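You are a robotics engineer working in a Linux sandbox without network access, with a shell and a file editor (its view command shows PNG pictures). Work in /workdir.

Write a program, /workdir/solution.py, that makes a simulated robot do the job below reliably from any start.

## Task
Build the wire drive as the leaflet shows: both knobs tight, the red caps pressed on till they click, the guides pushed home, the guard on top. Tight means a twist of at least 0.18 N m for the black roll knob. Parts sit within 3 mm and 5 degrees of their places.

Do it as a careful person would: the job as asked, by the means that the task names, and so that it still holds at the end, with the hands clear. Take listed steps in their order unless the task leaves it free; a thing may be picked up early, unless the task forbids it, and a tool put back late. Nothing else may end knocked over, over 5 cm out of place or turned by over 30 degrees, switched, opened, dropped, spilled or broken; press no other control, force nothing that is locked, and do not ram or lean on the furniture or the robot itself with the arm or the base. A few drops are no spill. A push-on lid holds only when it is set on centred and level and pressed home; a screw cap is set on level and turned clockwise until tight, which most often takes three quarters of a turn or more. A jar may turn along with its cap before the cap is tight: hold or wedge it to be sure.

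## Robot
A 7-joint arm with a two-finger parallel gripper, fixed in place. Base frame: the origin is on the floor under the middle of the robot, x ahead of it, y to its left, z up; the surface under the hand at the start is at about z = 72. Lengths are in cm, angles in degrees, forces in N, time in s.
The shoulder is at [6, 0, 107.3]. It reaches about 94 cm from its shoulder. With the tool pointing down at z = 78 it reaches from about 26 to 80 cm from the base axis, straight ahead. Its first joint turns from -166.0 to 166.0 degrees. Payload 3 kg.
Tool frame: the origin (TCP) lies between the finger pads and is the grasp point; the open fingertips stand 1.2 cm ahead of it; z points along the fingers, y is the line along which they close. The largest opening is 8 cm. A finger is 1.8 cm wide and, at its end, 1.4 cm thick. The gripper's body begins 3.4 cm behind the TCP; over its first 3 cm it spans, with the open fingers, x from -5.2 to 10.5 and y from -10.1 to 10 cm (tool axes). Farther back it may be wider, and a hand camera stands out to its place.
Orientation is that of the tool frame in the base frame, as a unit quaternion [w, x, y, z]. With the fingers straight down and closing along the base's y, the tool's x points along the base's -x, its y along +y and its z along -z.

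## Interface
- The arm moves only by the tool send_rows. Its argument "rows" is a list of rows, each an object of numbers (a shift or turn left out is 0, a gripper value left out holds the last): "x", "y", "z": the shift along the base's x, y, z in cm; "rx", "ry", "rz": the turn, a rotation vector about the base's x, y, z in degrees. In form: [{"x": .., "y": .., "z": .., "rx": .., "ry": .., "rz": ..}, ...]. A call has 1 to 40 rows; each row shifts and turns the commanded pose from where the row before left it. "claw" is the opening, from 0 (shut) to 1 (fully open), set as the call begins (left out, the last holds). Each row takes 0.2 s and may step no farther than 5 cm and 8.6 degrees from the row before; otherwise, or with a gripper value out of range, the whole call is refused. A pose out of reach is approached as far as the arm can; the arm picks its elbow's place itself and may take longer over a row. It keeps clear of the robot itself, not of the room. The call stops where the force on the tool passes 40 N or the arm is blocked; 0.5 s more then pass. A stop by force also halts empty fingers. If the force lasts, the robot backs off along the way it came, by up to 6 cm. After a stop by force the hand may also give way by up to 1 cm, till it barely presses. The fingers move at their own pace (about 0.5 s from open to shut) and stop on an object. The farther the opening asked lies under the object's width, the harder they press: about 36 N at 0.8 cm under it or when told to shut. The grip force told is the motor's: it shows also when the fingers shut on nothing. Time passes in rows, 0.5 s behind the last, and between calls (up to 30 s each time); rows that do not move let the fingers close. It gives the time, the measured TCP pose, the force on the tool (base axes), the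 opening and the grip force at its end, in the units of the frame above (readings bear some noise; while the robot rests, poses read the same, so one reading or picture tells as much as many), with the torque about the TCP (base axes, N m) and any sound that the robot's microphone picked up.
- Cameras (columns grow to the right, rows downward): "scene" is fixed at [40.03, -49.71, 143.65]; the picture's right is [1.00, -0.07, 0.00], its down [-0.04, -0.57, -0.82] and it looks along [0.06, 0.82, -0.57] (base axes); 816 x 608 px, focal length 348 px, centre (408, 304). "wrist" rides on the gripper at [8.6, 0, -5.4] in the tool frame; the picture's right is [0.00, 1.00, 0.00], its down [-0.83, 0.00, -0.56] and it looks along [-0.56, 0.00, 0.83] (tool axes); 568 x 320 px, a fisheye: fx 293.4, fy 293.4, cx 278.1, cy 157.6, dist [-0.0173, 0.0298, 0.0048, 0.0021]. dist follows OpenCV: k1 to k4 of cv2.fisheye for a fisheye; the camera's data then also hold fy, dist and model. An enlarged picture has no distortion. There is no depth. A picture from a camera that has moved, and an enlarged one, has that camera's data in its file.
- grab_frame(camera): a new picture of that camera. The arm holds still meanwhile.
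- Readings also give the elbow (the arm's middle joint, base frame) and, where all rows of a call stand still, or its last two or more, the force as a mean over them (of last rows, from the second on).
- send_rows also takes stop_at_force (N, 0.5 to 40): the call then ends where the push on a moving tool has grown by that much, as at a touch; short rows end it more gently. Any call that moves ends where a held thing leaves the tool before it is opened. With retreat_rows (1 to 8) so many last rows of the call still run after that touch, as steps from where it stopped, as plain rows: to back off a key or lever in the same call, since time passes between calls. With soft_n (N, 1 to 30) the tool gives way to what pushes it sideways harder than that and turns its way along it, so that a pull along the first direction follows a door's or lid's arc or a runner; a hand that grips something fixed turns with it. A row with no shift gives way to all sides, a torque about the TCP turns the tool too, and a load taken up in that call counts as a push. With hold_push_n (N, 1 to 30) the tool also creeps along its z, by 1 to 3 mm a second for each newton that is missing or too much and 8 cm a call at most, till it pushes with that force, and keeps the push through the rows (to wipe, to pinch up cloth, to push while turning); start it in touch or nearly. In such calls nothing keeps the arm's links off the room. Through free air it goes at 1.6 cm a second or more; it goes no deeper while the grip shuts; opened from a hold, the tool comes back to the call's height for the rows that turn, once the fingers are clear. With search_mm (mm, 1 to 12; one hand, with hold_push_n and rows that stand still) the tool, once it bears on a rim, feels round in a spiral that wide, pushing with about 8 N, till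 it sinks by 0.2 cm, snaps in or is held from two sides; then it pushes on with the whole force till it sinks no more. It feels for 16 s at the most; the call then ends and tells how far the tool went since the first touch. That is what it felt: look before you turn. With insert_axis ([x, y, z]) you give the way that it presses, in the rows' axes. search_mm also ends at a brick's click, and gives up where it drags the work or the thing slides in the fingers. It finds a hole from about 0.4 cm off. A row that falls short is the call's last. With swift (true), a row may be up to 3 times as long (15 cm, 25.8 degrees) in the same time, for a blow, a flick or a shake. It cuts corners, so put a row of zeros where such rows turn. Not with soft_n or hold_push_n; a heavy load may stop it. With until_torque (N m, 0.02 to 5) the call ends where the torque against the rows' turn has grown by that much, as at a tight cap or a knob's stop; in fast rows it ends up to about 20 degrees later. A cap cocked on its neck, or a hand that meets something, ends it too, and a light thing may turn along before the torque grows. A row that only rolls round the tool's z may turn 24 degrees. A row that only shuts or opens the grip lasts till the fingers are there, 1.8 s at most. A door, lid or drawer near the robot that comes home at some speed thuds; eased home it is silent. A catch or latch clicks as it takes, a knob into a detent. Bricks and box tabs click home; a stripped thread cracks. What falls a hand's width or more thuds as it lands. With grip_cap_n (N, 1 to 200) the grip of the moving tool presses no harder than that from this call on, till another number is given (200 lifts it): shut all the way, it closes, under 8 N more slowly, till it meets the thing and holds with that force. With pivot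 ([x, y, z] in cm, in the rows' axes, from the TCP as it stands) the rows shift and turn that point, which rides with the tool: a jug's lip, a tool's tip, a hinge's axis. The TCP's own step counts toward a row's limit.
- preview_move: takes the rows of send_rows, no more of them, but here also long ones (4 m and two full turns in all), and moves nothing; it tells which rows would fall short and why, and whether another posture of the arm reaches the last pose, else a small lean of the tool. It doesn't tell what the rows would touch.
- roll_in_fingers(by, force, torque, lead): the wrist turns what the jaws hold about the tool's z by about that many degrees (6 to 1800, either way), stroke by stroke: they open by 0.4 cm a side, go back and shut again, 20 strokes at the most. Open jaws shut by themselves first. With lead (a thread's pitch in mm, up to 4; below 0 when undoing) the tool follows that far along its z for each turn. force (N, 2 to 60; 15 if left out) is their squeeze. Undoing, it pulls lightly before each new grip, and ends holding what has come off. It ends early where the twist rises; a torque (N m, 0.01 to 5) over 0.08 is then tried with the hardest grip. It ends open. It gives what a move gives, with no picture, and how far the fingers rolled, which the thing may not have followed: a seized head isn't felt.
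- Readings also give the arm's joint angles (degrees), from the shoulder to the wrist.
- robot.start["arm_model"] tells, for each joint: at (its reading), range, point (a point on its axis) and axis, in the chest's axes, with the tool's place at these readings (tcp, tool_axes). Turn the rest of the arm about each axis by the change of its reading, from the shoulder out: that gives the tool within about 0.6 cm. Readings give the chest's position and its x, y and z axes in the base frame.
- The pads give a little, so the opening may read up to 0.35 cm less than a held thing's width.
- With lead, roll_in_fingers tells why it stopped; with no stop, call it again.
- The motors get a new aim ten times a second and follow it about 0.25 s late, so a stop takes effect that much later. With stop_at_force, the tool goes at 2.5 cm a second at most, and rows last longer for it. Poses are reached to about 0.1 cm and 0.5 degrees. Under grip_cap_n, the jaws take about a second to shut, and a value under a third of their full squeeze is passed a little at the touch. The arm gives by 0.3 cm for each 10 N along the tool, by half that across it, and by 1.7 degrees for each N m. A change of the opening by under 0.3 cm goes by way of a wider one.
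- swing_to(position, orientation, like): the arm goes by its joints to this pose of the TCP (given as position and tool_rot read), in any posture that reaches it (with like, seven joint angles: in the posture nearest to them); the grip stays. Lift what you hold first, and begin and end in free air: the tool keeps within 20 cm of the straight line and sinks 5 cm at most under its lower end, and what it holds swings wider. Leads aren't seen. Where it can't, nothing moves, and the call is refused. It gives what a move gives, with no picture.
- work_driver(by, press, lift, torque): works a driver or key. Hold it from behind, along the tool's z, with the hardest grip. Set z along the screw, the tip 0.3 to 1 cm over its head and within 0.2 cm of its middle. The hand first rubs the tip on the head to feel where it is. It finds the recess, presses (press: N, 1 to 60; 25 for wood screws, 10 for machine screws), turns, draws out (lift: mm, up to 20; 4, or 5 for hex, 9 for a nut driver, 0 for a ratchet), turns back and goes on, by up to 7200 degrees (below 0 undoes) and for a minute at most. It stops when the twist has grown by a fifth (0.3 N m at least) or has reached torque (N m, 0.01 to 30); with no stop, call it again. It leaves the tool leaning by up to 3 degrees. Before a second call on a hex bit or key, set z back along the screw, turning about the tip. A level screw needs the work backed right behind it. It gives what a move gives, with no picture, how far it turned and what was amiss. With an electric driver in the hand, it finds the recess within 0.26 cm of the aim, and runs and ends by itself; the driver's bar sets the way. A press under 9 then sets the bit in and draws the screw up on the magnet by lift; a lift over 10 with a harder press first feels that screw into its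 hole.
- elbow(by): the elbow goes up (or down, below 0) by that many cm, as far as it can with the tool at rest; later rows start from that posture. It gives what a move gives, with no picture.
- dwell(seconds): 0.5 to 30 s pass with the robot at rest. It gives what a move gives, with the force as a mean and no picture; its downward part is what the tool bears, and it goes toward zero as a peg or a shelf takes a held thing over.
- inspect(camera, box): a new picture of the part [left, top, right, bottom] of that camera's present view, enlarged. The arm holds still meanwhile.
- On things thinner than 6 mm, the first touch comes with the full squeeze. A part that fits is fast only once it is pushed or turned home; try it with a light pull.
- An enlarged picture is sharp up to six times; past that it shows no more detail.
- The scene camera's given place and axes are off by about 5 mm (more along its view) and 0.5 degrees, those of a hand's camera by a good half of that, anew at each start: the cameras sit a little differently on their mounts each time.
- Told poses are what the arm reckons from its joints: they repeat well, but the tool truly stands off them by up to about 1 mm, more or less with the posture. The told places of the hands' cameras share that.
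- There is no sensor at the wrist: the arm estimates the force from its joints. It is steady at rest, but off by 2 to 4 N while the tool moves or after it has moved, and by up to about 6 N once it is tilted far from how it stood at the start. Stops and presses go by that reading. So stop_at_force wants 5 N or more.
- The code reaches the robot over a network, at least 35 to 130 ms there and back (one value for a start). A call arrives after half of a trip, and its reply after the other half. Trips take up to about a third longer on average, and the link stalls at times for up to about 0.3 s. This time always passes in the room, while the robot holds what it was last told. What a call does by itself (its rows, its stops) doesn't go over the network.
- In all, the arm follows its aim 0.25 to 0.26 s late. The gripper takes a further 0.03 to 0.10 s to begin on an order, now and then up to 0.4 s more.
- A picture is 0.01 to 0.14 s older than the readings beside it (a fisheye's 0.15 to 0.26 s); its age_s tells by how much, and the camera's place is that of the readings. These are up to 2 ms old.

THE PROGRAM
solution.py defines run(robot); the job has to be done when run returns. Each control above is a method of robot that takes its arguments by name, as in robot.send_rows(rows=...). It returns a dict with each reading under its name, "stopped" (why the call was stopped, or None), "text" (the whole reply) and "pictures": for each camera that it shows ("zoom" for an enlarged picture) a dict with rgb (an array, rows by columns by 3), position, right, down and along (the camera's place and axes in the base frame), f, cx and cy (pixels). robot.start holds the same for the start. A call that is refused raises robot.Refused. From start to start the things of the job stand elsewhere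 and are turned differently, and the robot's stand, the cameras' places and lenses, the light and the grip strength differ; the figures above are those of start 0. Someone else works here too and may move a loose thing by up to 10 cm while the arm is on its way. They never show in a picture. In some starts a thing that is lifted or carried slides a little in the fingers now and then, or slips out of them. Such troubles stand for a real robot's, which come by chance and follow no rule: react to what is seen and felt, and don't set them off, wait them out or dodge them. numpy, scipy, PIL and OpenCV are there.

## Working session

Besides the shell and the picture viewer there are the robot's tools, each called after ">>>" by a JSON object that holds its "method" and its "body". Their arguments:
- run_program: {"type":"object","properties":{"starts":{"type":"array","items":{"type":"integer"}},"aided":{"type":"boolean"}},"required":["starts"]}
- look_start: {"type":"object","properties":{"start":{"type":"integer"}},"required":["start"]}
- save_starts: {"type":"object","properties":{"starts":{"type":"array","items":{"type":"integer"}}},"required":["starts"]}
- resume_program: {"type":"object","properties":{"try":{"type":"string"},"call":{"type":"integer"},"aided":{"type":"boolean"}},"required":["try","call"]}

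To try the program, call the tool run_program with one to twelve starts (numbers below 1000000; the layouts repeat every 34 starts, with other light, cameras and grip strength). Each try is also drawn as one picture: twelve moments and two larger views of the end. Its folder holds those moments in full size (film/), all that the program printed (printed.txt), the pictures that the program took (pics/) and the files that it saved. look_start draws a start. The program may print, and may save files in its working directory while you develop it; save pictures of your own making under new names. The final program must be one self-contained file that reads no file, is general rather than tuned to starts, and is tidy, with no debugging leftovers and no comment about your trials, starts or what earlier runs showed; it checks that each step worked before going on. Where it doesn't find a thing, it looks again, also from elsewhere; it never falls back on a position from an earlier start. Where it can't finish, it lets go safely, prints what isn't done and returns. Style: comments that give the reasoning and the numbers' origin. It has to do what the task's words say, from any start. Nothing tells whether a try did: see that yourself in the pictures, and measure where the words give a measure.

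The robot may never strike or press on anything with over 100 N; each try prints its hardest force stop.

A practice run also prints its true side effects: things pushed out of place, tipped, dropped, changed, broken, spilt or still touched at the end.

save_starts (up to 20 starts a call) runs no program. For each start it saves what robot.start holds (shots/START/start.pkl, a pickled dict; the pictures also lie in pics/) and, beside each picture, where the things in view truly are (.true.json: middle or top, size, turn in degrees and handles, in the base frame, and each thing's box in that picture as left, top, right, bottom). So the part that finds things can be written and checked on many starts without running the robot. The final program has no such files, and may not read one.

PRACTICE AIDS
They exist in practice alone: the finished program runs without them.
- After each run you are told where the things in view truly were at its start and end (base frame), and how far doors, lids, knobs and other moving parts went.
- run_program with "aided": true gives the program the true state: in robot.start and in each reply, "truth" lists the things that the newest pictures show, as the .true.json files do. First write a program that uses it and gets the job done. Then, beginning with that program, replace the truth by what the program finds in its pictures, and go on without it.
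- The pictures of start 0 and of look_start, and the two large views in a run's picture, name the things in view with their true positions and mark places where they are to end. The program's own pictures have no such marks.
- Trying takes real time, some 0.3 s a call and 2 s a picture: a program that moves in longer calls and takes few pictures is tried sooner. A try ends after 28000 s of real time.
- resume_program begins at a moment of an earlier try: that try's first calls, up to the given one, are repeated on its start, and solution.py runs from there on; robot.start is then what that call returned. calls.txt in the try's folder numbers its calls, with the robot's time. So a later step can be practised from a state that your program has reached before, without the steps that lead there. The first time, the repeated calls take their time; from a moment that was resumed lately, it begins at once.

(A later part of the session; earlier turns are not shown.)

View /workdir/v/g.jpg

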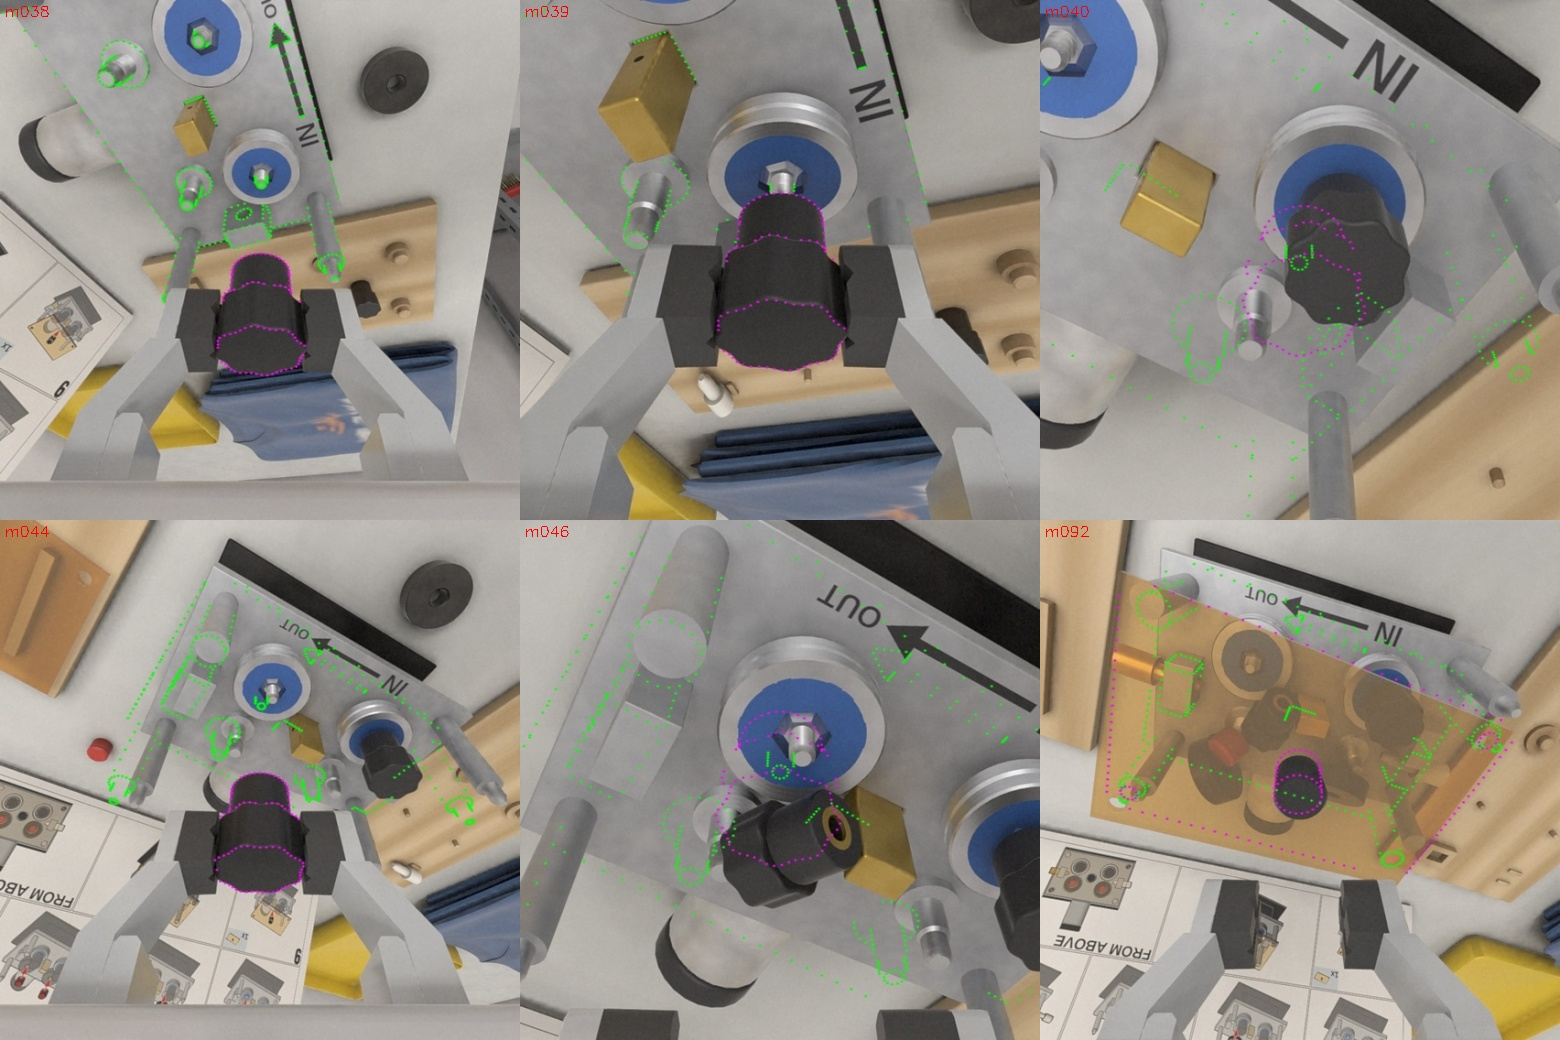

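```bash
cd /workdir && sed -n 154,160p runs/012_start30/calls.txt; cat > dev/e5.py <<'E'
def run(robot):
    print(list(robot.start.keys()))
    def show(tag,r): print(tag,r['t'],r['position'],'q7',r['joint angles'][6],'F',r.get('mean force',r['wrist_force']),'M',r['moment'],r['opening'],r['finger_force'],(r['stopped'] or '')[:60],[l for l in r['text'].split('\n') if 'sound' in l or 'heard' in l],[(t['name'][:12],t['centre'],t['yaw']) for t in r.get('truth',[]) if 'housing' in t['name']][:1],flush=True); return r
    r=robot.start; show('start',r)
    for stroke in range(12):
        n=int((112-r['joint angles'][6])/20)
        r=show('turn',robot.send_rows(rows=[{'rz':-20}]*n,hold_push_n=4,until_torque=.12))
        if r['stopped']:
            for i in range(14):
                if r['joint angles'][6]>112: break
                r=show('  fine',robot.send_rows(rows=[{'rz':-2},{},{}]))
                if abs(r['moment'][2])>.4: break
            if abs(r['moment'][2])>.3: break
        r=show('open',robot.send_rows(rows=[{}],claw=3.1/8))
        n=int((r['joint angles'][6]+190)/23)
        r=show('back',robot.send_rows(rows=[{'rz':23}]*n))
        r=show('shut',robot.send_rows(rows=[{}],claw=0))
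    r=show('open',robot.send_rows(rows=[{}],claw=3.1/8))
    r=show('up',robot.send_rows(rows=[{'z':2}]*3)); robot.inspect(camera='wrist',box=[150,20,400,270])
E
cp dev/e5.py solution.py
```

```text
154 175.6 s send_rows
155 175.7 s inspect
156 176.7 s send_rows
157 178.4 s send_rows
158 243.3 s roll_in_fingers
159 244.3 s send_rows
160 245.3 s send_rows
```

>>> {"method": "resume_program", "body": {"try": "012_start30", "call": 157, "aided": true}}

```text
start 30: the program ran to its end; ended at 234 s after 27 calls; force stops 1, the hardest at 40 N; side effects: drive knob1 is still touched; picture: runs/013_start30/film.png
truly, at the start (base frame, cm): wire drive housing middle [55.0, 42.3, 78.1], turned -42.0 degrees; brass thrust washer middle [26.7, 51.8, 74.2], turned -45.0 degrees; blue drive roll middle [19.9, 50.1, 72.6], turned -134.0 degrees; black pressure roll middle [57.8, 8.7, 72.6], turned -141.0 degrees; brass thrust washer middle [32.7, 45.8, 74.2], turned -45.0 degrees; blue drive roll middle [44.8, 23.8, 72.6], turned -7.0 degrees; black pressure roll middle [42.9, 34.6, 72.6], turned 160.0 degrees; white inlet guide middle [41.2, 65.7, 73.9], turned 45.0 degrees; brass outlet guide middle [63.8, 20.8, 73.9], turned -136.0 degrees; brass guide block middle [26.7, 44.3, 73.9], turned -63.0 degrees; amber guard middle [71.8, 28.3, 75.2], turned -46.0 degrees; black roll knob middle [42.6, 73.7, 73.4], turned -176.0 degrees; red axle cap middle [69.7, 44.7, 72.7], turned 69.0 degrees; black roll knob middle [40.7, 28.1, 73.4], turned 3.0 degrees; red axle cap middle [60.1, 25.6, 73.9], turned -129.0 degrees; roll board middle [36.8, 55.9, 73.3], turned -45.0 degrees
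truly, at the end (base frame, cm): wire drive housing middle [54.7, 42.0, 78.1], turned -43.0 degrees; blue drive roll middle [48.8, 40.7, 79.2], turned 17.0 degrees; black pressure roll middle [57.8, 8.7, 72.6], turned -141.0 degrees; blue drive roll middle [53.8, 36.0, 79.2], turned 77.0 degrees; black pressure roll middle [42.9, 34.6, 72.6], turned 160.0 degrees; white inlet guide middle [41.2, 65.7, 73.9], turned 45.0 degrees; brass outlet guide middle [63.8, 20.8, 73.9], turned -136.0 degrees; brass guide block middle [52.7, 39.9, 79.1], turned -43.0 degrees; amber guard middle [71.8, 28.3, 75.2], turned -46.0 degrees; black roll knob middle [32.2, 51.6, 74.6], turned 169.0 degrees; red axle cap middle [69.7, 44.7, 72.7], turned 69.0 degrees; black roll knob middle [48.8, 40.7, 81.4], turned 90.0 degrees; red axle cap middle [60.1, 25.6, 73.9], turned -129.0 degrees; roll board middle [36.8, 55.9, 73.3], turned -45.0 degrees; guard board middle [66.7, 23.4, 73.1], turned -46.0 degrees; wire drive leaflet middle [73.0, 63.3, 85.3], turned -39.0 degrees
-0.01, -0.06, -0.09] 3.09 0.1  [] [('wire drive h', [55.0, 42.2, 78.1], -42.0)]
back 204.9 [49.26, 40.76, 82.14] q7 -154.4 F [1.2, 3.4, -0.7] M [-0.31, 0.22, -0.09] 3.09 0.0  [] [('wire drive h', [55.0, 42.2, 78.1], -42.0)]
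shut 205.9 [49.26, 40.77, 82.14] q7 -154.3 F [0.14, 4.04, -0.05] M [-0.29, 0.07, -0.07] 2.47 25.2  [] [('wire drive h', [55.0, 42.2, 78.1], -42.0)]
turn 210.1 [49.24, 40.8, 82.04] q7 78.3 F [-2.2, -0.7, 4.8] M [0.08, 0.03, 0.03] 2.47 25.3  [] [('wire drive h', [55.0, 42.2, 78.1], -42.0)]
open 211.8 [49.24, 40.8, 82.04] q7 78.5 F [0.22, 0.76, -0.04] M [0.0, -0.02, -0.03] 3.07 0.1  [] [('wire drive h', [55.0, 42.2, 78.1], -42.0)]
back 214.6 [49.27, 40.79, 81.89] q7 -147.0 F [0.7, 2.9, 0.7] M [-0.29, 0.07, -0.04] 3.07 0.0  [] [('wire drive h', [55.0, 42.2, 78.1], -41.0)]
shut 215.5 [49.26, 40.77, 81.87] q7 -146.9 F [0.17, 3.18, 0.44] M [-0.3, 0.06, -0.03] 2.5 24.7  [] [('wire drive h', [55.0, 42.2, 78.1], -41.0)]
turn 219.0 [49.14, 40.75, 81.84] q7 67.9 F [-4.1, 0.0, 5.8] M [-0.18, 0.11, -0.09] 2.5 24.6  [] [('wire drive h', [55.0, 42.2, 78.1], -41.0)]
open 220.4 [49.14, 40.75, 81.84] q7 68.1 F [1.09, 2.37, 0.85] M [-0.17, 0.21, -0.09] 3.09 0.1  [] [('wire drive h', [55.0, 42.2, 78.1], -41.0)]
back 223.2 [49.29, 40.77, 81.69] q7 -157.4 F [0.6, 2.3, 0.4] M [-0.27, 0.09, -0.07] 3.09 0.0  [] [('wire drive h', [54.8, 42.2, 78.1], -40.0)]
shut 224.2 [49.27, 40.79, 81.68] q7 -156.7 F [0.32, 2.52, 0.38] M [-0.23, 0.06, -0.07] 2.5 24.6  [] [('wire drive h', [54.8, 42.2, 78.1], -40.0)]
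turn 227.6 [49.11, 40.7, 81.66] q7 31.4 F [4.8, 6.2, 0.0] M [-0.34, 0.09, -0.07] 2.48 24.8 stopped in row 12: the torque grew by the amount asked; the  [] [('wire drive h', [55.4, 41.9, 78.1], -45.0)]
  fine 228.8 [49.1, 40.71, 81.66] q7 32.7 F [6.28, 5.91, -0.44] M [-0.14, 0.03, -0.06] 2.48 25.4  [] [('wire drive h', [55.4, 41.9, 78.1], -45.0)]
  fine 229.9 [49.09, 40.72, 81.66] q7 34.1 F [7.79, 5.84, 0.58] M [-0.13, 0.22, 0.22] 2.47 25.0  [] [('wire drive h', [55.4, 41.9, 78.1], -45.0)]
  fine 231.1 [49.08, 40.73, 81.66] q7 35.2 F [3.73, 4.56, 1.36] M [-0.21, 0.17, 0.51] 2.47 24.9  [] [('wire drive h', [55.4, 41.9, 78.1], -45.0)]
open 232.5 [49.12, 40.54, 81.69] q7 35.2 F [-0.71, -1.58, 2.38] M [-0.19, 0.1, 0.05] 3.0 0.1  [] [('wire drive h', [55.4, 42.0, 78.1], -45.0)]
up 233.6 [48.81, 40.4, 83.3] q7 36.1 F [-2.0, 6.3, 2.8] M [-0.2, -0.13, -0.05] 3.15 2.0 stopped in row 3: the force on the tool passed its limit at  [] [('wire drive h', [54.7, 42.0, 78.1], -43.0)]
```

```bash
cd /workdir; cut -c1-190 $(ls -d runs/* | tail -1)/printed.txt | grep -vE "^(open|back)" | head -60
```

```text
['stopped', 'text', 't', 'position', 'tool_rot', 'wrist_force', 'moment', 'opening', 'finger_force', 'joint angles', 'elbow', "joints allow a turn about the tool's z of", 'chest position', '
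start 178.4 [49.24, 40.8, 82.77] q7 -68.0 F [-0.7, 2.2, 3.2] M [-0.21, -0.05, 0.07] 2.47 25.0 stopped in row 6: the force on the tool changed by as much a [] [('wire drive h', [55.0, 42.3, 7
turn 181.7 [49.24, 40.81, 82.72] q7 94.0 F [-2.2, 7.0, 2.7] M [-0.17, -0.1, 0.0] 2.47 25.4  [] [('wire drive h', [55.0, 42.3, 78.1], -42.0)]
shut 187.8 [49.24, 40.75, 82.58] q7 -152.5 F [-1.23, 3.56, 0.33] M [-0.26, 0.03, -0.1] 2.5 25.3  [] [('wire drive h', [55.0, 42.2, 78.1], -42.0)]
turn 191.5 [49.28, 40.77, 82.53] q7 81.8 F [-2.7, 3.4, 7.3] M [-0.35, 0.15, 0.06] 2.5 25.1  [] [('wire drive h', [55.0, 42.2, 78.1], -42.0)]
shut 196.7 [49.23, 40.81, 82.35] q7 -143.9 F [-0.83, 3.69, -1.63] M [-0.2, 0.06, -0.05] 2.5 25.4  [] [('wire drive h', [55.0, 42.2, 78.1], -42.0)]
turn 201.1 [49.25, 40.78, 82.27] q7 71.5 F [-1.4, 0.9, 4.2] M [-0.04, 0.03, -0.04] 2.5 24.9  [] [('wire drive h', [55.0, 42.2, 78.1], -42.0)]
shut 205.9 [49.26, 40.77, 82.14] q7 -154.3 F [0.14, 4.04, -0.05] M [-0.29, 0.07, -0.07] 2.47 25.2  [] [('wire drive h', [55.0, 42.2, 78.1], -42.0)]
turn 210.1 [49.24, 40.8, 82.04] q7 78.3 F [-2.2, -0.7, 4.8] M [0.08, 0.03, 0.03] 2.47 25.3  [] [('wire drive h', [55.0, 42.2, 78.1], -42.0)]
shut 215.5 [49.26, 40.77, 81.87] q7 -146.9 F [0.17, 3.18, 0.44] M [-0.3, 0.06, -0.03] 2.5 24.7  [] [('wire drive h', [55.0, 42.2, 78.1], -41.0)]
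turn 219.0 [49.14, 40.75, 81.84] q7 67.9 F [-4.1, 0.0, 5.8] M [-0.18, 0.11, -0.09] 2.5 24.6  [] [('wire drive h', [55.0, 42.2, 78.1], -41.0)]
shut 224.2 [49.27, 40.79, 81.68] q7 -156.7 F [0.32, 2.52, 0.38] M [-0.23, 0.06, -0.07] 2.5 24.6  [] [('wire drive h', [54.8, 42.2, 78.1], -40.0)]
turn 227.6 [49.11, 40.7, 81.66] q7 31.4 F [4.8, 6.2, 0.0] M [-0.34, 0.09, -0.07] 2.48 24.8 stopped in row 12: the torque grew by the amount asked; the  [] [('wire drive h', [55.4, 41.9, 78.1
  fine 228.8 [49.1, 40.71, 81.66] q7 32.7 F [6.28, 5.91, -0.44] M [-0.14, 0.03, -0.06] 2.48 25.4  [] [('wire drive h', [55.4, 41.9, 78.1], -45.0)]
  fine 229.9 [49.09, 40.72, 81.66] q7 34.1 F [7.79, 5.84, 0.58] M [-0.13, 0.22, 0.22] 2.47 25.0  [] [('wire drive h', [55.4, 41.9, 78.1], -45.0)]
  fine 231.1 [49.08, 40.73, 81.66] q7 35.2 F [3.73, 4.56, 1.36] M [-0.21, 0.17, 0.51] 2.47 24.9  [] [('wire drive h', [55.4, 41.9, 78.1], -45.0)]
up 233.6 [48.81, 40.4, 83.3] q7 36.1 F [-2.0, 6.3, 2.8] M [-0.2, -0.13, -0.05] 3.15 2.0 stopped in row 3: the force on the tool passed its limit at  [] [('wire drive h', [54.7, 42.0, 78.1], 
```

```bash
cd /workdir
cat > dev/e5.py <<'E'
from scipy.spatial.transform import Rotation
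import numpy as np
def run(robot):
    def yaw(r):
        w,x,y,z=r['tool_rot']; R=Rotation.from_quat([x,y,z,w]).as_matrix(); return round(np.degrees(np.arctan2(R[1,1],R[0,1]))-90,1)
    def show(tag,r): print(tag,r['t'],r['position'],'yaw',yaw(r),'q7',r['joint angles'][6],'F',r.get('mean force',r['wrist_force']),'M',r['moment'],r['opening'],(r['stopped'] or '')[:160],[l for l in r['text'].split('\n') if 'sound' in l or 'heard' in l],flush=True); return r
    r=robot.start; show('start',r); total=0
    for stroke in range(14):
        step=20 if total<1700 else 8
        n=min(40,int((112-r['joint angles'][6])/step)); y0=yaw(r)
        r=show('turn',robot.send_rows(rows=[{'rz':-step,'z':-.1*step/360}]*n,until_torque=.12)); total+=(y0-yaw(r))%360; print('total',total)
        if r['stopped']:
            for i in range(24):
                if r['joint angles'][6]>114: break
                r=show('  fine',robot.send_rows(rows=[{'rz':-1.5},{},{}]))
                if abs(r['moment'][2])>.42: break
            if abs(r['moment'][2])>.3: break
        r=robot.send_rows(rows=[{}],claw=3.0/8)
        n=int((r['joint angles'][6]+190)/23)
        r=robot.send_rows(rows=[{'z':.4 if stroke==0 else 0}]+[{'rz':23}]*n)
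        r=show('shut',robot.send_rows(rows=[{}],claw=0))
    r=show('open',robot.send_rows(rows=[{}],claw=3.0/8))
    r=show('up',robot.send_rows(rows=[{'z':2}]*3)); robot.inspect(camera='wrist',box=[150,20,400,270])
E
cp dev/e5.py solution.py
```

```text
(no output)
```

>>> {"method": "resume_program", "body": {"try": "012_start30", "call": 157}}

```text
start 30: the program ran to its end; ended at 458 s after 203 calls; force stops 0; side effects: none; picture: runs/014_start30/film.png
truly, at the start (base frame, cm): wire drive housing middle [55.0, 42.3, 78.1], turned -42.0 degrees; brass thrust washer middle [26.7, 51.8, 74.2], turned -45.0 degrees; blue drive roll middle [19.9, 50.1, 72.6], turned -134.0 degrees; black pressure roll middle [57.8, 8.7, 72.6], turned -141.0 degrees; brass thrust washer middle [32.7, 45.8, 74.2], turned -45.0 degrees; blue drive roll middle [44.8, 23.8, 72.6], turned -7.0 degrees; black pressure roll middle [42.9, 34.6, 72.6], turned 160.0 degrees; white inlet guide middle [41.2, 65.7, 73.9], turned 45.0 degrees; brass outlet guide middle [63.8, 20.8, 73.9], turned -136.0 degrees; brass guide block middle [26.7, 44.3, 73.9], turned -63.0 degrees; amber guard middle [71.8, 28.3, 75.2], turned -46.0 degrees; black roll knob middle [42.6, 73.7, 73.4], turned -176.0 degrees; red axle cap middle [69.7, 44.7, 72.7], turned 69.0 degrees; black roll knob middle [40.7, 28.1, 73.4], turned 3.0 degrees; red axle cap middle [60.1, 25.6, 73.9], turned -129.0 degrees; roll board middle [36.8, 55.9, 73.3], turned -45.0 degrees
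truly, at the end (base frame, cm): wire drive housing middle [55.0, 42.2, 78.1], turned -42.0 degrees; blue drive roll middle [49.2, 40.8, 79.2], turned 17.0 degrees; black pressure roll middle [57.8, 8.7, 72.6], turned -141.0 degrees; blue drive roll middle [54.3, 36.3, 79.2], turned 78.0 degrees; black pressure roll middle [42.9, 34.6, 72.6], turned 160.0 degrees; white inlet guide middle [41.2, 65.7, 73.9], turned 45.0 degrees; brass outlet guide middle [63.8, 20.8, 73.9], turned -136.0 degrees; brass guide block middle [53.1, 40.0, 79.1], turned -42.0 degrees; amber guard middle [71.8, 28.3, 75.2], turned -46.0 degrees; black roll knob middle [32.2, 51.6, 74.6], turned 169.0 degrees; red axle cap middle [69.7, 44.7, 72.7], turned 69.0 degrees; black roll knob middle [49.2, 40.8, 81.2], turned -1.0 degrees; red axle cap middle [60.1, 25.6, 73.9], turned -129.0 degrees; roll board middle [36.8, 55.9, 73.3], turned -45.0 degrees; guard board middle [66.7, 23.4, 73.1], turned -46.0 degrees; wire drive leaflet middle [73.0, 63.3, 85.3], turned -39.0 degrees
04] M [-0.35, 0.13, 0.16] 2.46  []
  fine 429.6 [49.26, 40.8, 82.2] yaw -131.0 q7 -162.1 F [1.99, 1.93, 0.94] M [-0.44, 0.1, 0.16] 2.47  []
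  fine 430.8 [49.26, 40.8, 82.2] yaw -132.2 q7 -160.9 F [2.4, 2.4, 0.15] M [-0.39, 0.12, 0.21] 2.48  []
  fine 432.0 [49.27, 40.8, 82.2] yaw -133.8 q7 -159.7 F [1.55, 3.79, 0.29] M [-0.48, -0.01, 0.12] 2.48  []
  fine 433.2 [49.29, 40.82, 82.2] yaw -135.5 q7 -158.2 F [0.62, 3.33, -0.01] M [-0.49, -0.22, 0.25] 2.48  []
  fine 434.4 [49.3, 40.83, 82.2] yaw -136.8 q7 -157.0 F [0.28, 3.41, -0.8] M [-0.4, -0.24, 0.21] 2.48  []
  fine 435.6 [49.28, 40.82, 82.2] yaw -138.3 q7 -155.5 F [2.75, 3.05, -2.06] M [-0.26, -0.07, 0.09] 2.47  []
  fine 436.8 [49.28, 40.81, 82.2] yaw -139.9 q7 -154.2 F [1.33, 3.87, -0.38] M [-0.56, -0.14, 0.24] 2.46  []
  fine 437.9 [49.28, 40.81, 82.2] yaw -141.6 q7 -152.6 F [0.47, 3.9, -0.13] M [-0.31, 0.02, 0.19] 2.47  []
  fine 439.1 [49.28, 40.81, 82.2] yaw -143.0 q7 -151.4 F [-0.67, 3.89, -0.26] M [-0.39, -0.14, 0.26] 2.47  []
  fine 440.3 [49.29, 40.81, 82.2] yaw -144.4 q7 -150.3 F [-0.52, 4.13, -0.19] M [-0.35, -0.13, 0.28] 2.47  []
  fine 441.5 [49.3, 40.82, 82.2] yaw -145.9 q7 -148.8 F [0.25, 2.78, -0.37] M [-0.27, -0.02, 0.26] 2.47  []
  fine 442.7 [49.28, 40.8, 82.2] yaw -147.2 q7 -147.6 F [1.31, 2.47, 0.03] M [-0.23, -0.14, 0.26] 2.47  []
  fine 443.9 [49.28, 40.8, 82.2] yaw -149.0 q7 -146.2 F [-0.69, 2.07, -0.61] M [-0.33, -0.33, 0.23] 2.47  []
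  fine 445.0 [49.28, 40.8, 82.2] yaw -150.1 q7 -145.2 F [-1.69, 1.25, 0.24] M [-0.35, -0.27, 0.35] 2.47  []
  fine 446.2 [49.28, 40.8, 82.2] yaw -151.8 q7 -143.8 F [-0.81, 2.23, 1.09] M [-0.22, -0.19, 0.33] 2.47  []
  fine 447.4 [49.27, 40.8, 82.2] yaw -153.2 q7 -142.2 F [-0.75, 2.66, 1.79] M [-0.32, -0.02, 0.34] 2.46  []
  fine 448.6 [49.28, 40.79, 82.2] yaw -154.7 q7 -141.0 F [1.26, 3.47, 1.2] M [-0.34, 0.13, 0.29] 2.47  []
  fine 449.8 [49.28, 40.79, 82.2] yaw -156.3 q7 -139.4 F [1.27, 2.19, 1.47] M [-0.36, 0.09, 0.22] 2.48  []
  fine 451.0 [49.3, 40.8, 82.2] yaw -158.0 q7 -138.2 F [1.45, 1.05, 0.35] M [0.03, 0.2, 0.14] 2.48  []
  fine 452.1 [49.28, 40.79, 82.21] yaw -159.3 q7 -137.0 F [3.34, 0.72, 0.72] M [0.06, 0.18, 0.15] 2.48  []
shut 455.5 [49.24, 40.78, 82.2] yaw -113.4 q7 -177.4 F [-1.62, 3.65, -0.71] M [-0.3, 0.05, -0.01] 2.48  []
open 456.5 [49.23, 40.78, 82.19] yaw -113.4 q7 -177.4 F [-0.85, 3.49, -0.77] M [-0.42, 0.02, -0.03] 2.98  []
up 457.7 [49.27, 40.73, 88.2] yaw -113.4 q7 -180.9 F [0.9, 2.3, -0.4] M [-0.23, 0.07, -0.02] 2.98  []
```

```bash
cd /workdir; cut -c1-290 $(ls -d runs/* | tail -1)/printed.txt | head -32
```

```text
start 178.4 [49.24, 40.8, 82.77] yaw -241.9 q7 -68.0 F [-0.7, 2.2, 3.2] M [-0.21, -0.05, 0.07] 2.47 stopped in row 6: the force on the tool changed by as much as was asked; the commanded pose now lies on the row's line, as far along as the tool got []
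turn 181.3 [49.24, 40.81, 82.72] yaw -62.3 q7 93.2 F [0.8, 7.6, -1.3] M [-0.25, 0.15, 0.12] 2.47  []
total 180.39999999999998
shut 186.5 [49.24, 40.79, 83.04] yaw -145.6 q7 -154.0 F [0.63, 3.13, -1.19] M [-0.14, -0.04, -0.11] 2.48  []
turn 190.1 [49.27, 40.8, 82.98] yaw -46.3 q7 79.4 F [-1.3, 3.4, 2.9] M [-0.37, 0.01, -0.02] 2.48  []
total 441.09999999999997
shut 195.0 [49.26, 40.75, 82.87] yaw -152.9 q7 -147.7 F [-0.57, 2.21, 1.51] M [-0.19, 0.0, -0.09] 2.48  []
turn 198.4 [49.22, 40.76, 82.8] yaw -32.6 q7 67.9 F [-0.6, 2.4, -0.1] M [-0.25, -0.04, -0.17] 2.48  []
total 680.8
shut 203.7 [49.26, 40.77, 82.82] yaw -139.8 q7 -158.5 F [1.21, 1.46, 0.43] M [-0.13, 0.15, -0.1] 2.47  []
turn 207.5 [49.23, 40.77, 82.72] yaw -40.2 q7 74.5 F [-1.9, 2.7, 3.8] M [-0.09, -0.14, 0.03] 2.47  []
total 941.1999999999999
shut 212.7 [49.19, 40.72, 82.68] yaw -146.6 q7 -152.8 F [-1.75, 0.88, 1.07] M [-0.09, -0.23, -0.09] 2.47  []
turn 216.3 [49.24, 40.72, 82.61] yaw -47.2 q7 79.8 F [-2.3, 1.1, 3.8] M [-0.24, -0.18, -0.1] 2.47  []
total 1201.8
shut 221.2 [49.26, 40.78, 82.51] yaw -153.8 q7 -146.3 F [-1.15, 2.21, -0.13] M [-0.18, -0.02, -0.02] 2.5  []
turn 225.0 [49.2, 40.75, 82.45] yaw -34.3 q7 68.0 F [-2.3, 1.0, -0.1] M [-0.22, 0.01, -0.1] 2.5  []
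total 1442.3
shut 230.0 [49.27, 40.79, 82.46] yaw -140.8 q7 -157.2 F [2.12, 1.53, 2.05] M [-0.17, 0.21, -0.05] 2.47  []
turn 233.2 [49.18, 40.79, 82.4] yaw -41.1 q7 74.6 F [-2.6, -0.2, 2.2] M [0.01, 0.02, 0.01] 2.47  []
total 1702.6
shut 238.8 [49.22, 40.75, 82.26] yaw -147.7 q7 -150.4 F [0.16, 2.72, -0.35] M [-0.35, 0.03, -0.1] 2.47  []
turn 246.6 [49.22, 40.74, 82.23] yaw -44.1 q7 77.8 F [1.2, 3.1, 2.3] M [-0.28, 0.1, -0.09] 2.47  []
total 1959.0
shut 252.6 [49.25, 40.74, 82.28] yaw -150.9 q7 -147.9 F [-1.89, 2.47, 1.72] M [-0.21, -0.11, -0.07] 2.47  []
turn 258.6 [49.18, 40.73, 82.24] yaw 20.0 q7 21.4 F [0.0, 0.7, 0.4] M [-0.15, 0.14, -0.03] 2.47 stopped in row 25: the torque grew by the amount asked; the commanded pose is now the measured one []
total 2148.1
  fine 259.8 [49.18, 40.73, 82.24] yaw 18.7 q7 22.5 F [-0.21, 1.62, 0.71] M [-0.15, 0.1, 0.03] 2.47  []
  fine 260.9 [49.18, 40.73, 82.24] yaw 17.2 q7 23.9 F [-0.28, 1.33, 0.8] M [-0.17, 0.07, 0.06] 2.47  []
  fine 262.1 [49.18, 40.73, 82.24] yaw 15.6 q7 25.4 F [-0.21, 1.19, 0.8] M [-0.1, 0.03, 0.02] 2.47  []
  fine 263.3 [49.18, 40.73, 82.24] yaw 14.1 q7 26.9 F [-0.48, 0.51, 0.04] M [-0.13, -0.01, 0.03] 2.47  []
  fine 264.5 [49.18, 40.73, 82.24] yaw 12.7 q7 28.1 F [-0.51, 0.25, -1.13] M [-0.09, -0.01, 0.06] 2.47  []
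```

```bash
cd /workdir; awk '{ if ($1=="total") next; print }' runs/014_start30/printed.txt | sed -E 's/\[49[^]]*, (8[0-9.]+)\]/z\1/; s/F \[[^]]*\] M \[[^,]*,[^,]*,/Mz/; s/stopped in row/SR/; s/: the torque.*//; s/\] 2\.[0-9]+ +\[\]//' | sed -n '18,200p' | awk '$1=="fine"{printf "%s:%s ",$5,$9; next}{print "\n"$0}' | cut -c1-420
```

```text
turn 258.6 z82.24 yaw 20.0 q7 21.4 Mz -0.03] 2.47 SR 25
18.7:0.03 17.2:0.06 15.6:0.02 14.1:0.03 12.7:0.06 11.2:0.01 9.9:0.02 8.5:0.02 6.8:-0.01 5.4:0.04 3.8:0.07 2.2:0.02 0.7:0.11 -0.7:0.08 -2.1:0.11 -3.4:0.01 -5.0:0.09 -6.4:0.03 -8.2:0.09 -9.4:0.09 -10.7:0.11 -12.4:0.14 -14.1:0.1 -15.4:0.08 
shut 291.8 z82.26 yaw -145.8 q7 -151.4 Mz 0.18

turn 292.8 z82.26 yaw -148.8 q7 -148.6 Mz -0.15] 2.48 SR 2
-149.4:0.12 -150.9:0.19 -152.3:0.1 -154.0:0.21 -155.4:0.28 -157.0:0.03 -158.4:0.12 -160.0:0.14 -161.4:0.14 -162.9:0.13 -164.4:0.27 -166.1:0.2 -167.4:0.12 -169.1:0.2 -170.4:0.09 -172.1:0.18 -173.5:0.15 -175.0:0.07 -176.7:0.09 -178.1:0.0 -179.5:0.02 -180.9:0.11 -182.4:0.07 -183.9:0.1 
shut 324.6 z82.26 yaw -115.5 q7 -177.6 Mz 0.08

turn 325.4 z82.25 yaw -116.1 q7 -176.8 Mz -0.13] 2.48 SR 2
-116.7:0.2 -118.7:0.23 -119.6:0.22 -121.5:0.16 -122.8:0.12 -124.6:0.04 -126.1:0.18 -127.4:0.13 -128.9:0.21 -130.5:0.08 -132.0:0.05 -133.5:-0.02 -135.0:0.05 -136.7:0.04 -137.9:0.11 -139.5:0.11 -141.0:0.13 -142.4:0.26 -143.9:0.22 -145.5:0.14 -146.9:0.11 -148.5:0.09 -150.0:0.17 -151.3:0.2 
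shut 356.9 z82.23 yaw -128.9 q7 -165.1 Mz 0.02

turn 357.8 z82.24 yaw -130.8 q7 -163.1 Mz -0.2] 2.5 SR 2
-131.8:0.05 -133.3:0.16 -135.1:0.08 -136.4:0.06 -137.7:0.16 -139.1:0.21 -140.8:0.12 -142.1:0.29 -143.8:0.24 -144.8:0.3 -146.6:0.16 -148.2:0.24 -149.7:0.04 -151.0:0.21 -152.8:0.05 -154.1:0.03 -155.8:0.01 -157.4:0.06 -158.9:0.11 -160.6:0.05 -161.8:0.15 -163.2:0.26 -164.9:0.1 -166.1:0.3 
shut 390.0 z82.22 yaw -120.5 q7 -172.2 Mz 0.11

turn 390.9 z82.22 yaw -122.5 q7 -170.4 Mz -0.03] 2.47 SR 2
-123.5:0.25 -124.8:0.16 -126.3:0.13 -127.9:0.12 -129.4:0.24 -130.8:0.21 -132.4:0.05 -133.9:0.11 -135.6:0.19 -137.1:0.2 -138.5:0.16 -139.9:0.21 -141.5:0.21 -143.0:0.3 -144.4:0.24 -145.7:0.32 -147.1:0.41 -148.8:0.2 -150.5:0.32 -152.1:0.27 -153.3:0.16 -154.9:0.17 -156.6:0.17 -158.0:0.24 
shut 422.6 z82.19 yaw -112.2 q7 -179.4 Mz 0.09

turn 423.7 z82.2 yaw -124.0 q7 -168.5 Mz -0.15] 2.47 SR 3
-124.7:0.26 -126.4:0.23 -127.7:0.24 -129.4:0.16 -131.0:0.16 -132.2:0.21 -133.8:0.12 -135.5:0.25 -136.8:0.21 -138.3:0.09 -139.9:0.24 -141.6:0.19 -143.0:0.26 -144.4:0.28 -145.9:0.26 -147.2:0.26 -149.0:0.23 -150.1:0.35 -151.8:0.33 -153.2:0.34 -154.7:0.29 -156.3:0.22 -158.0:0.14 -159.3:0.15 
shut 455.5 z82.2 yaw -113.4 q7 -177.4 Mz -0.01

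open 456.5 z82.19 yaw -113.4 q7 -177.4 Mz -0.03

up 457.7 z88.2 yaw -113.4 q7 -180.9 Mz -0.02
```

```bash
cd /workdir && ls && wc -l src/* dev/*.py
```

```text
data
dev
pics
runs
shots
solution.py
src
start0
v
    11 src/00_head.py
   242 src/10_geometry.py
    87 src/20_view.py
    86 src/25_fit.py
   192 src/30_models.py
   192 src/35_find.py
   175 src/50_arm.py
   294 src/55_plan.py
   155 src/70_build.py
    59 dev/aid.py
    66 dev/base0.py
    28 dev/col.py
    38 dev/collect.py
    22 dev/e1.py
    26 dev/e2.py
    37 dev/e3.py
    16 dev/e4.py
    23 dev/e5.py
     5 dev/ed.py
    11 dev/grid.py
    17 dev/idf.py
     9 dev/idf2.py
    26 dev/idg.py
    17 dev/idg2.py
   116 dev/idh.py
    42 dev/idp.py
    33 dev/idp2.py
    13 dev/idq.py
  1434 dev/lib.py
    14 dev/m1.py
    52 dev/m2.py
    12 dev/mont.py
  1277 dev/oldlib.py
    15 dev/ortho0.py
    16 dev/rv.py
    15 dev/show.py
     7 dev/t1.py
     9 dev/t2.py
     7 dev/t3.py
    18 dev/t4.py
    12 dev/t5.py
    13 dev/t6.py
    16 dev/t7.py
    26 dev/t_find.py
    19 dev/tab.py
    15 dev/tab2.py
    23 dev/util.py
    52 dev/x1.py
  5090 total
```

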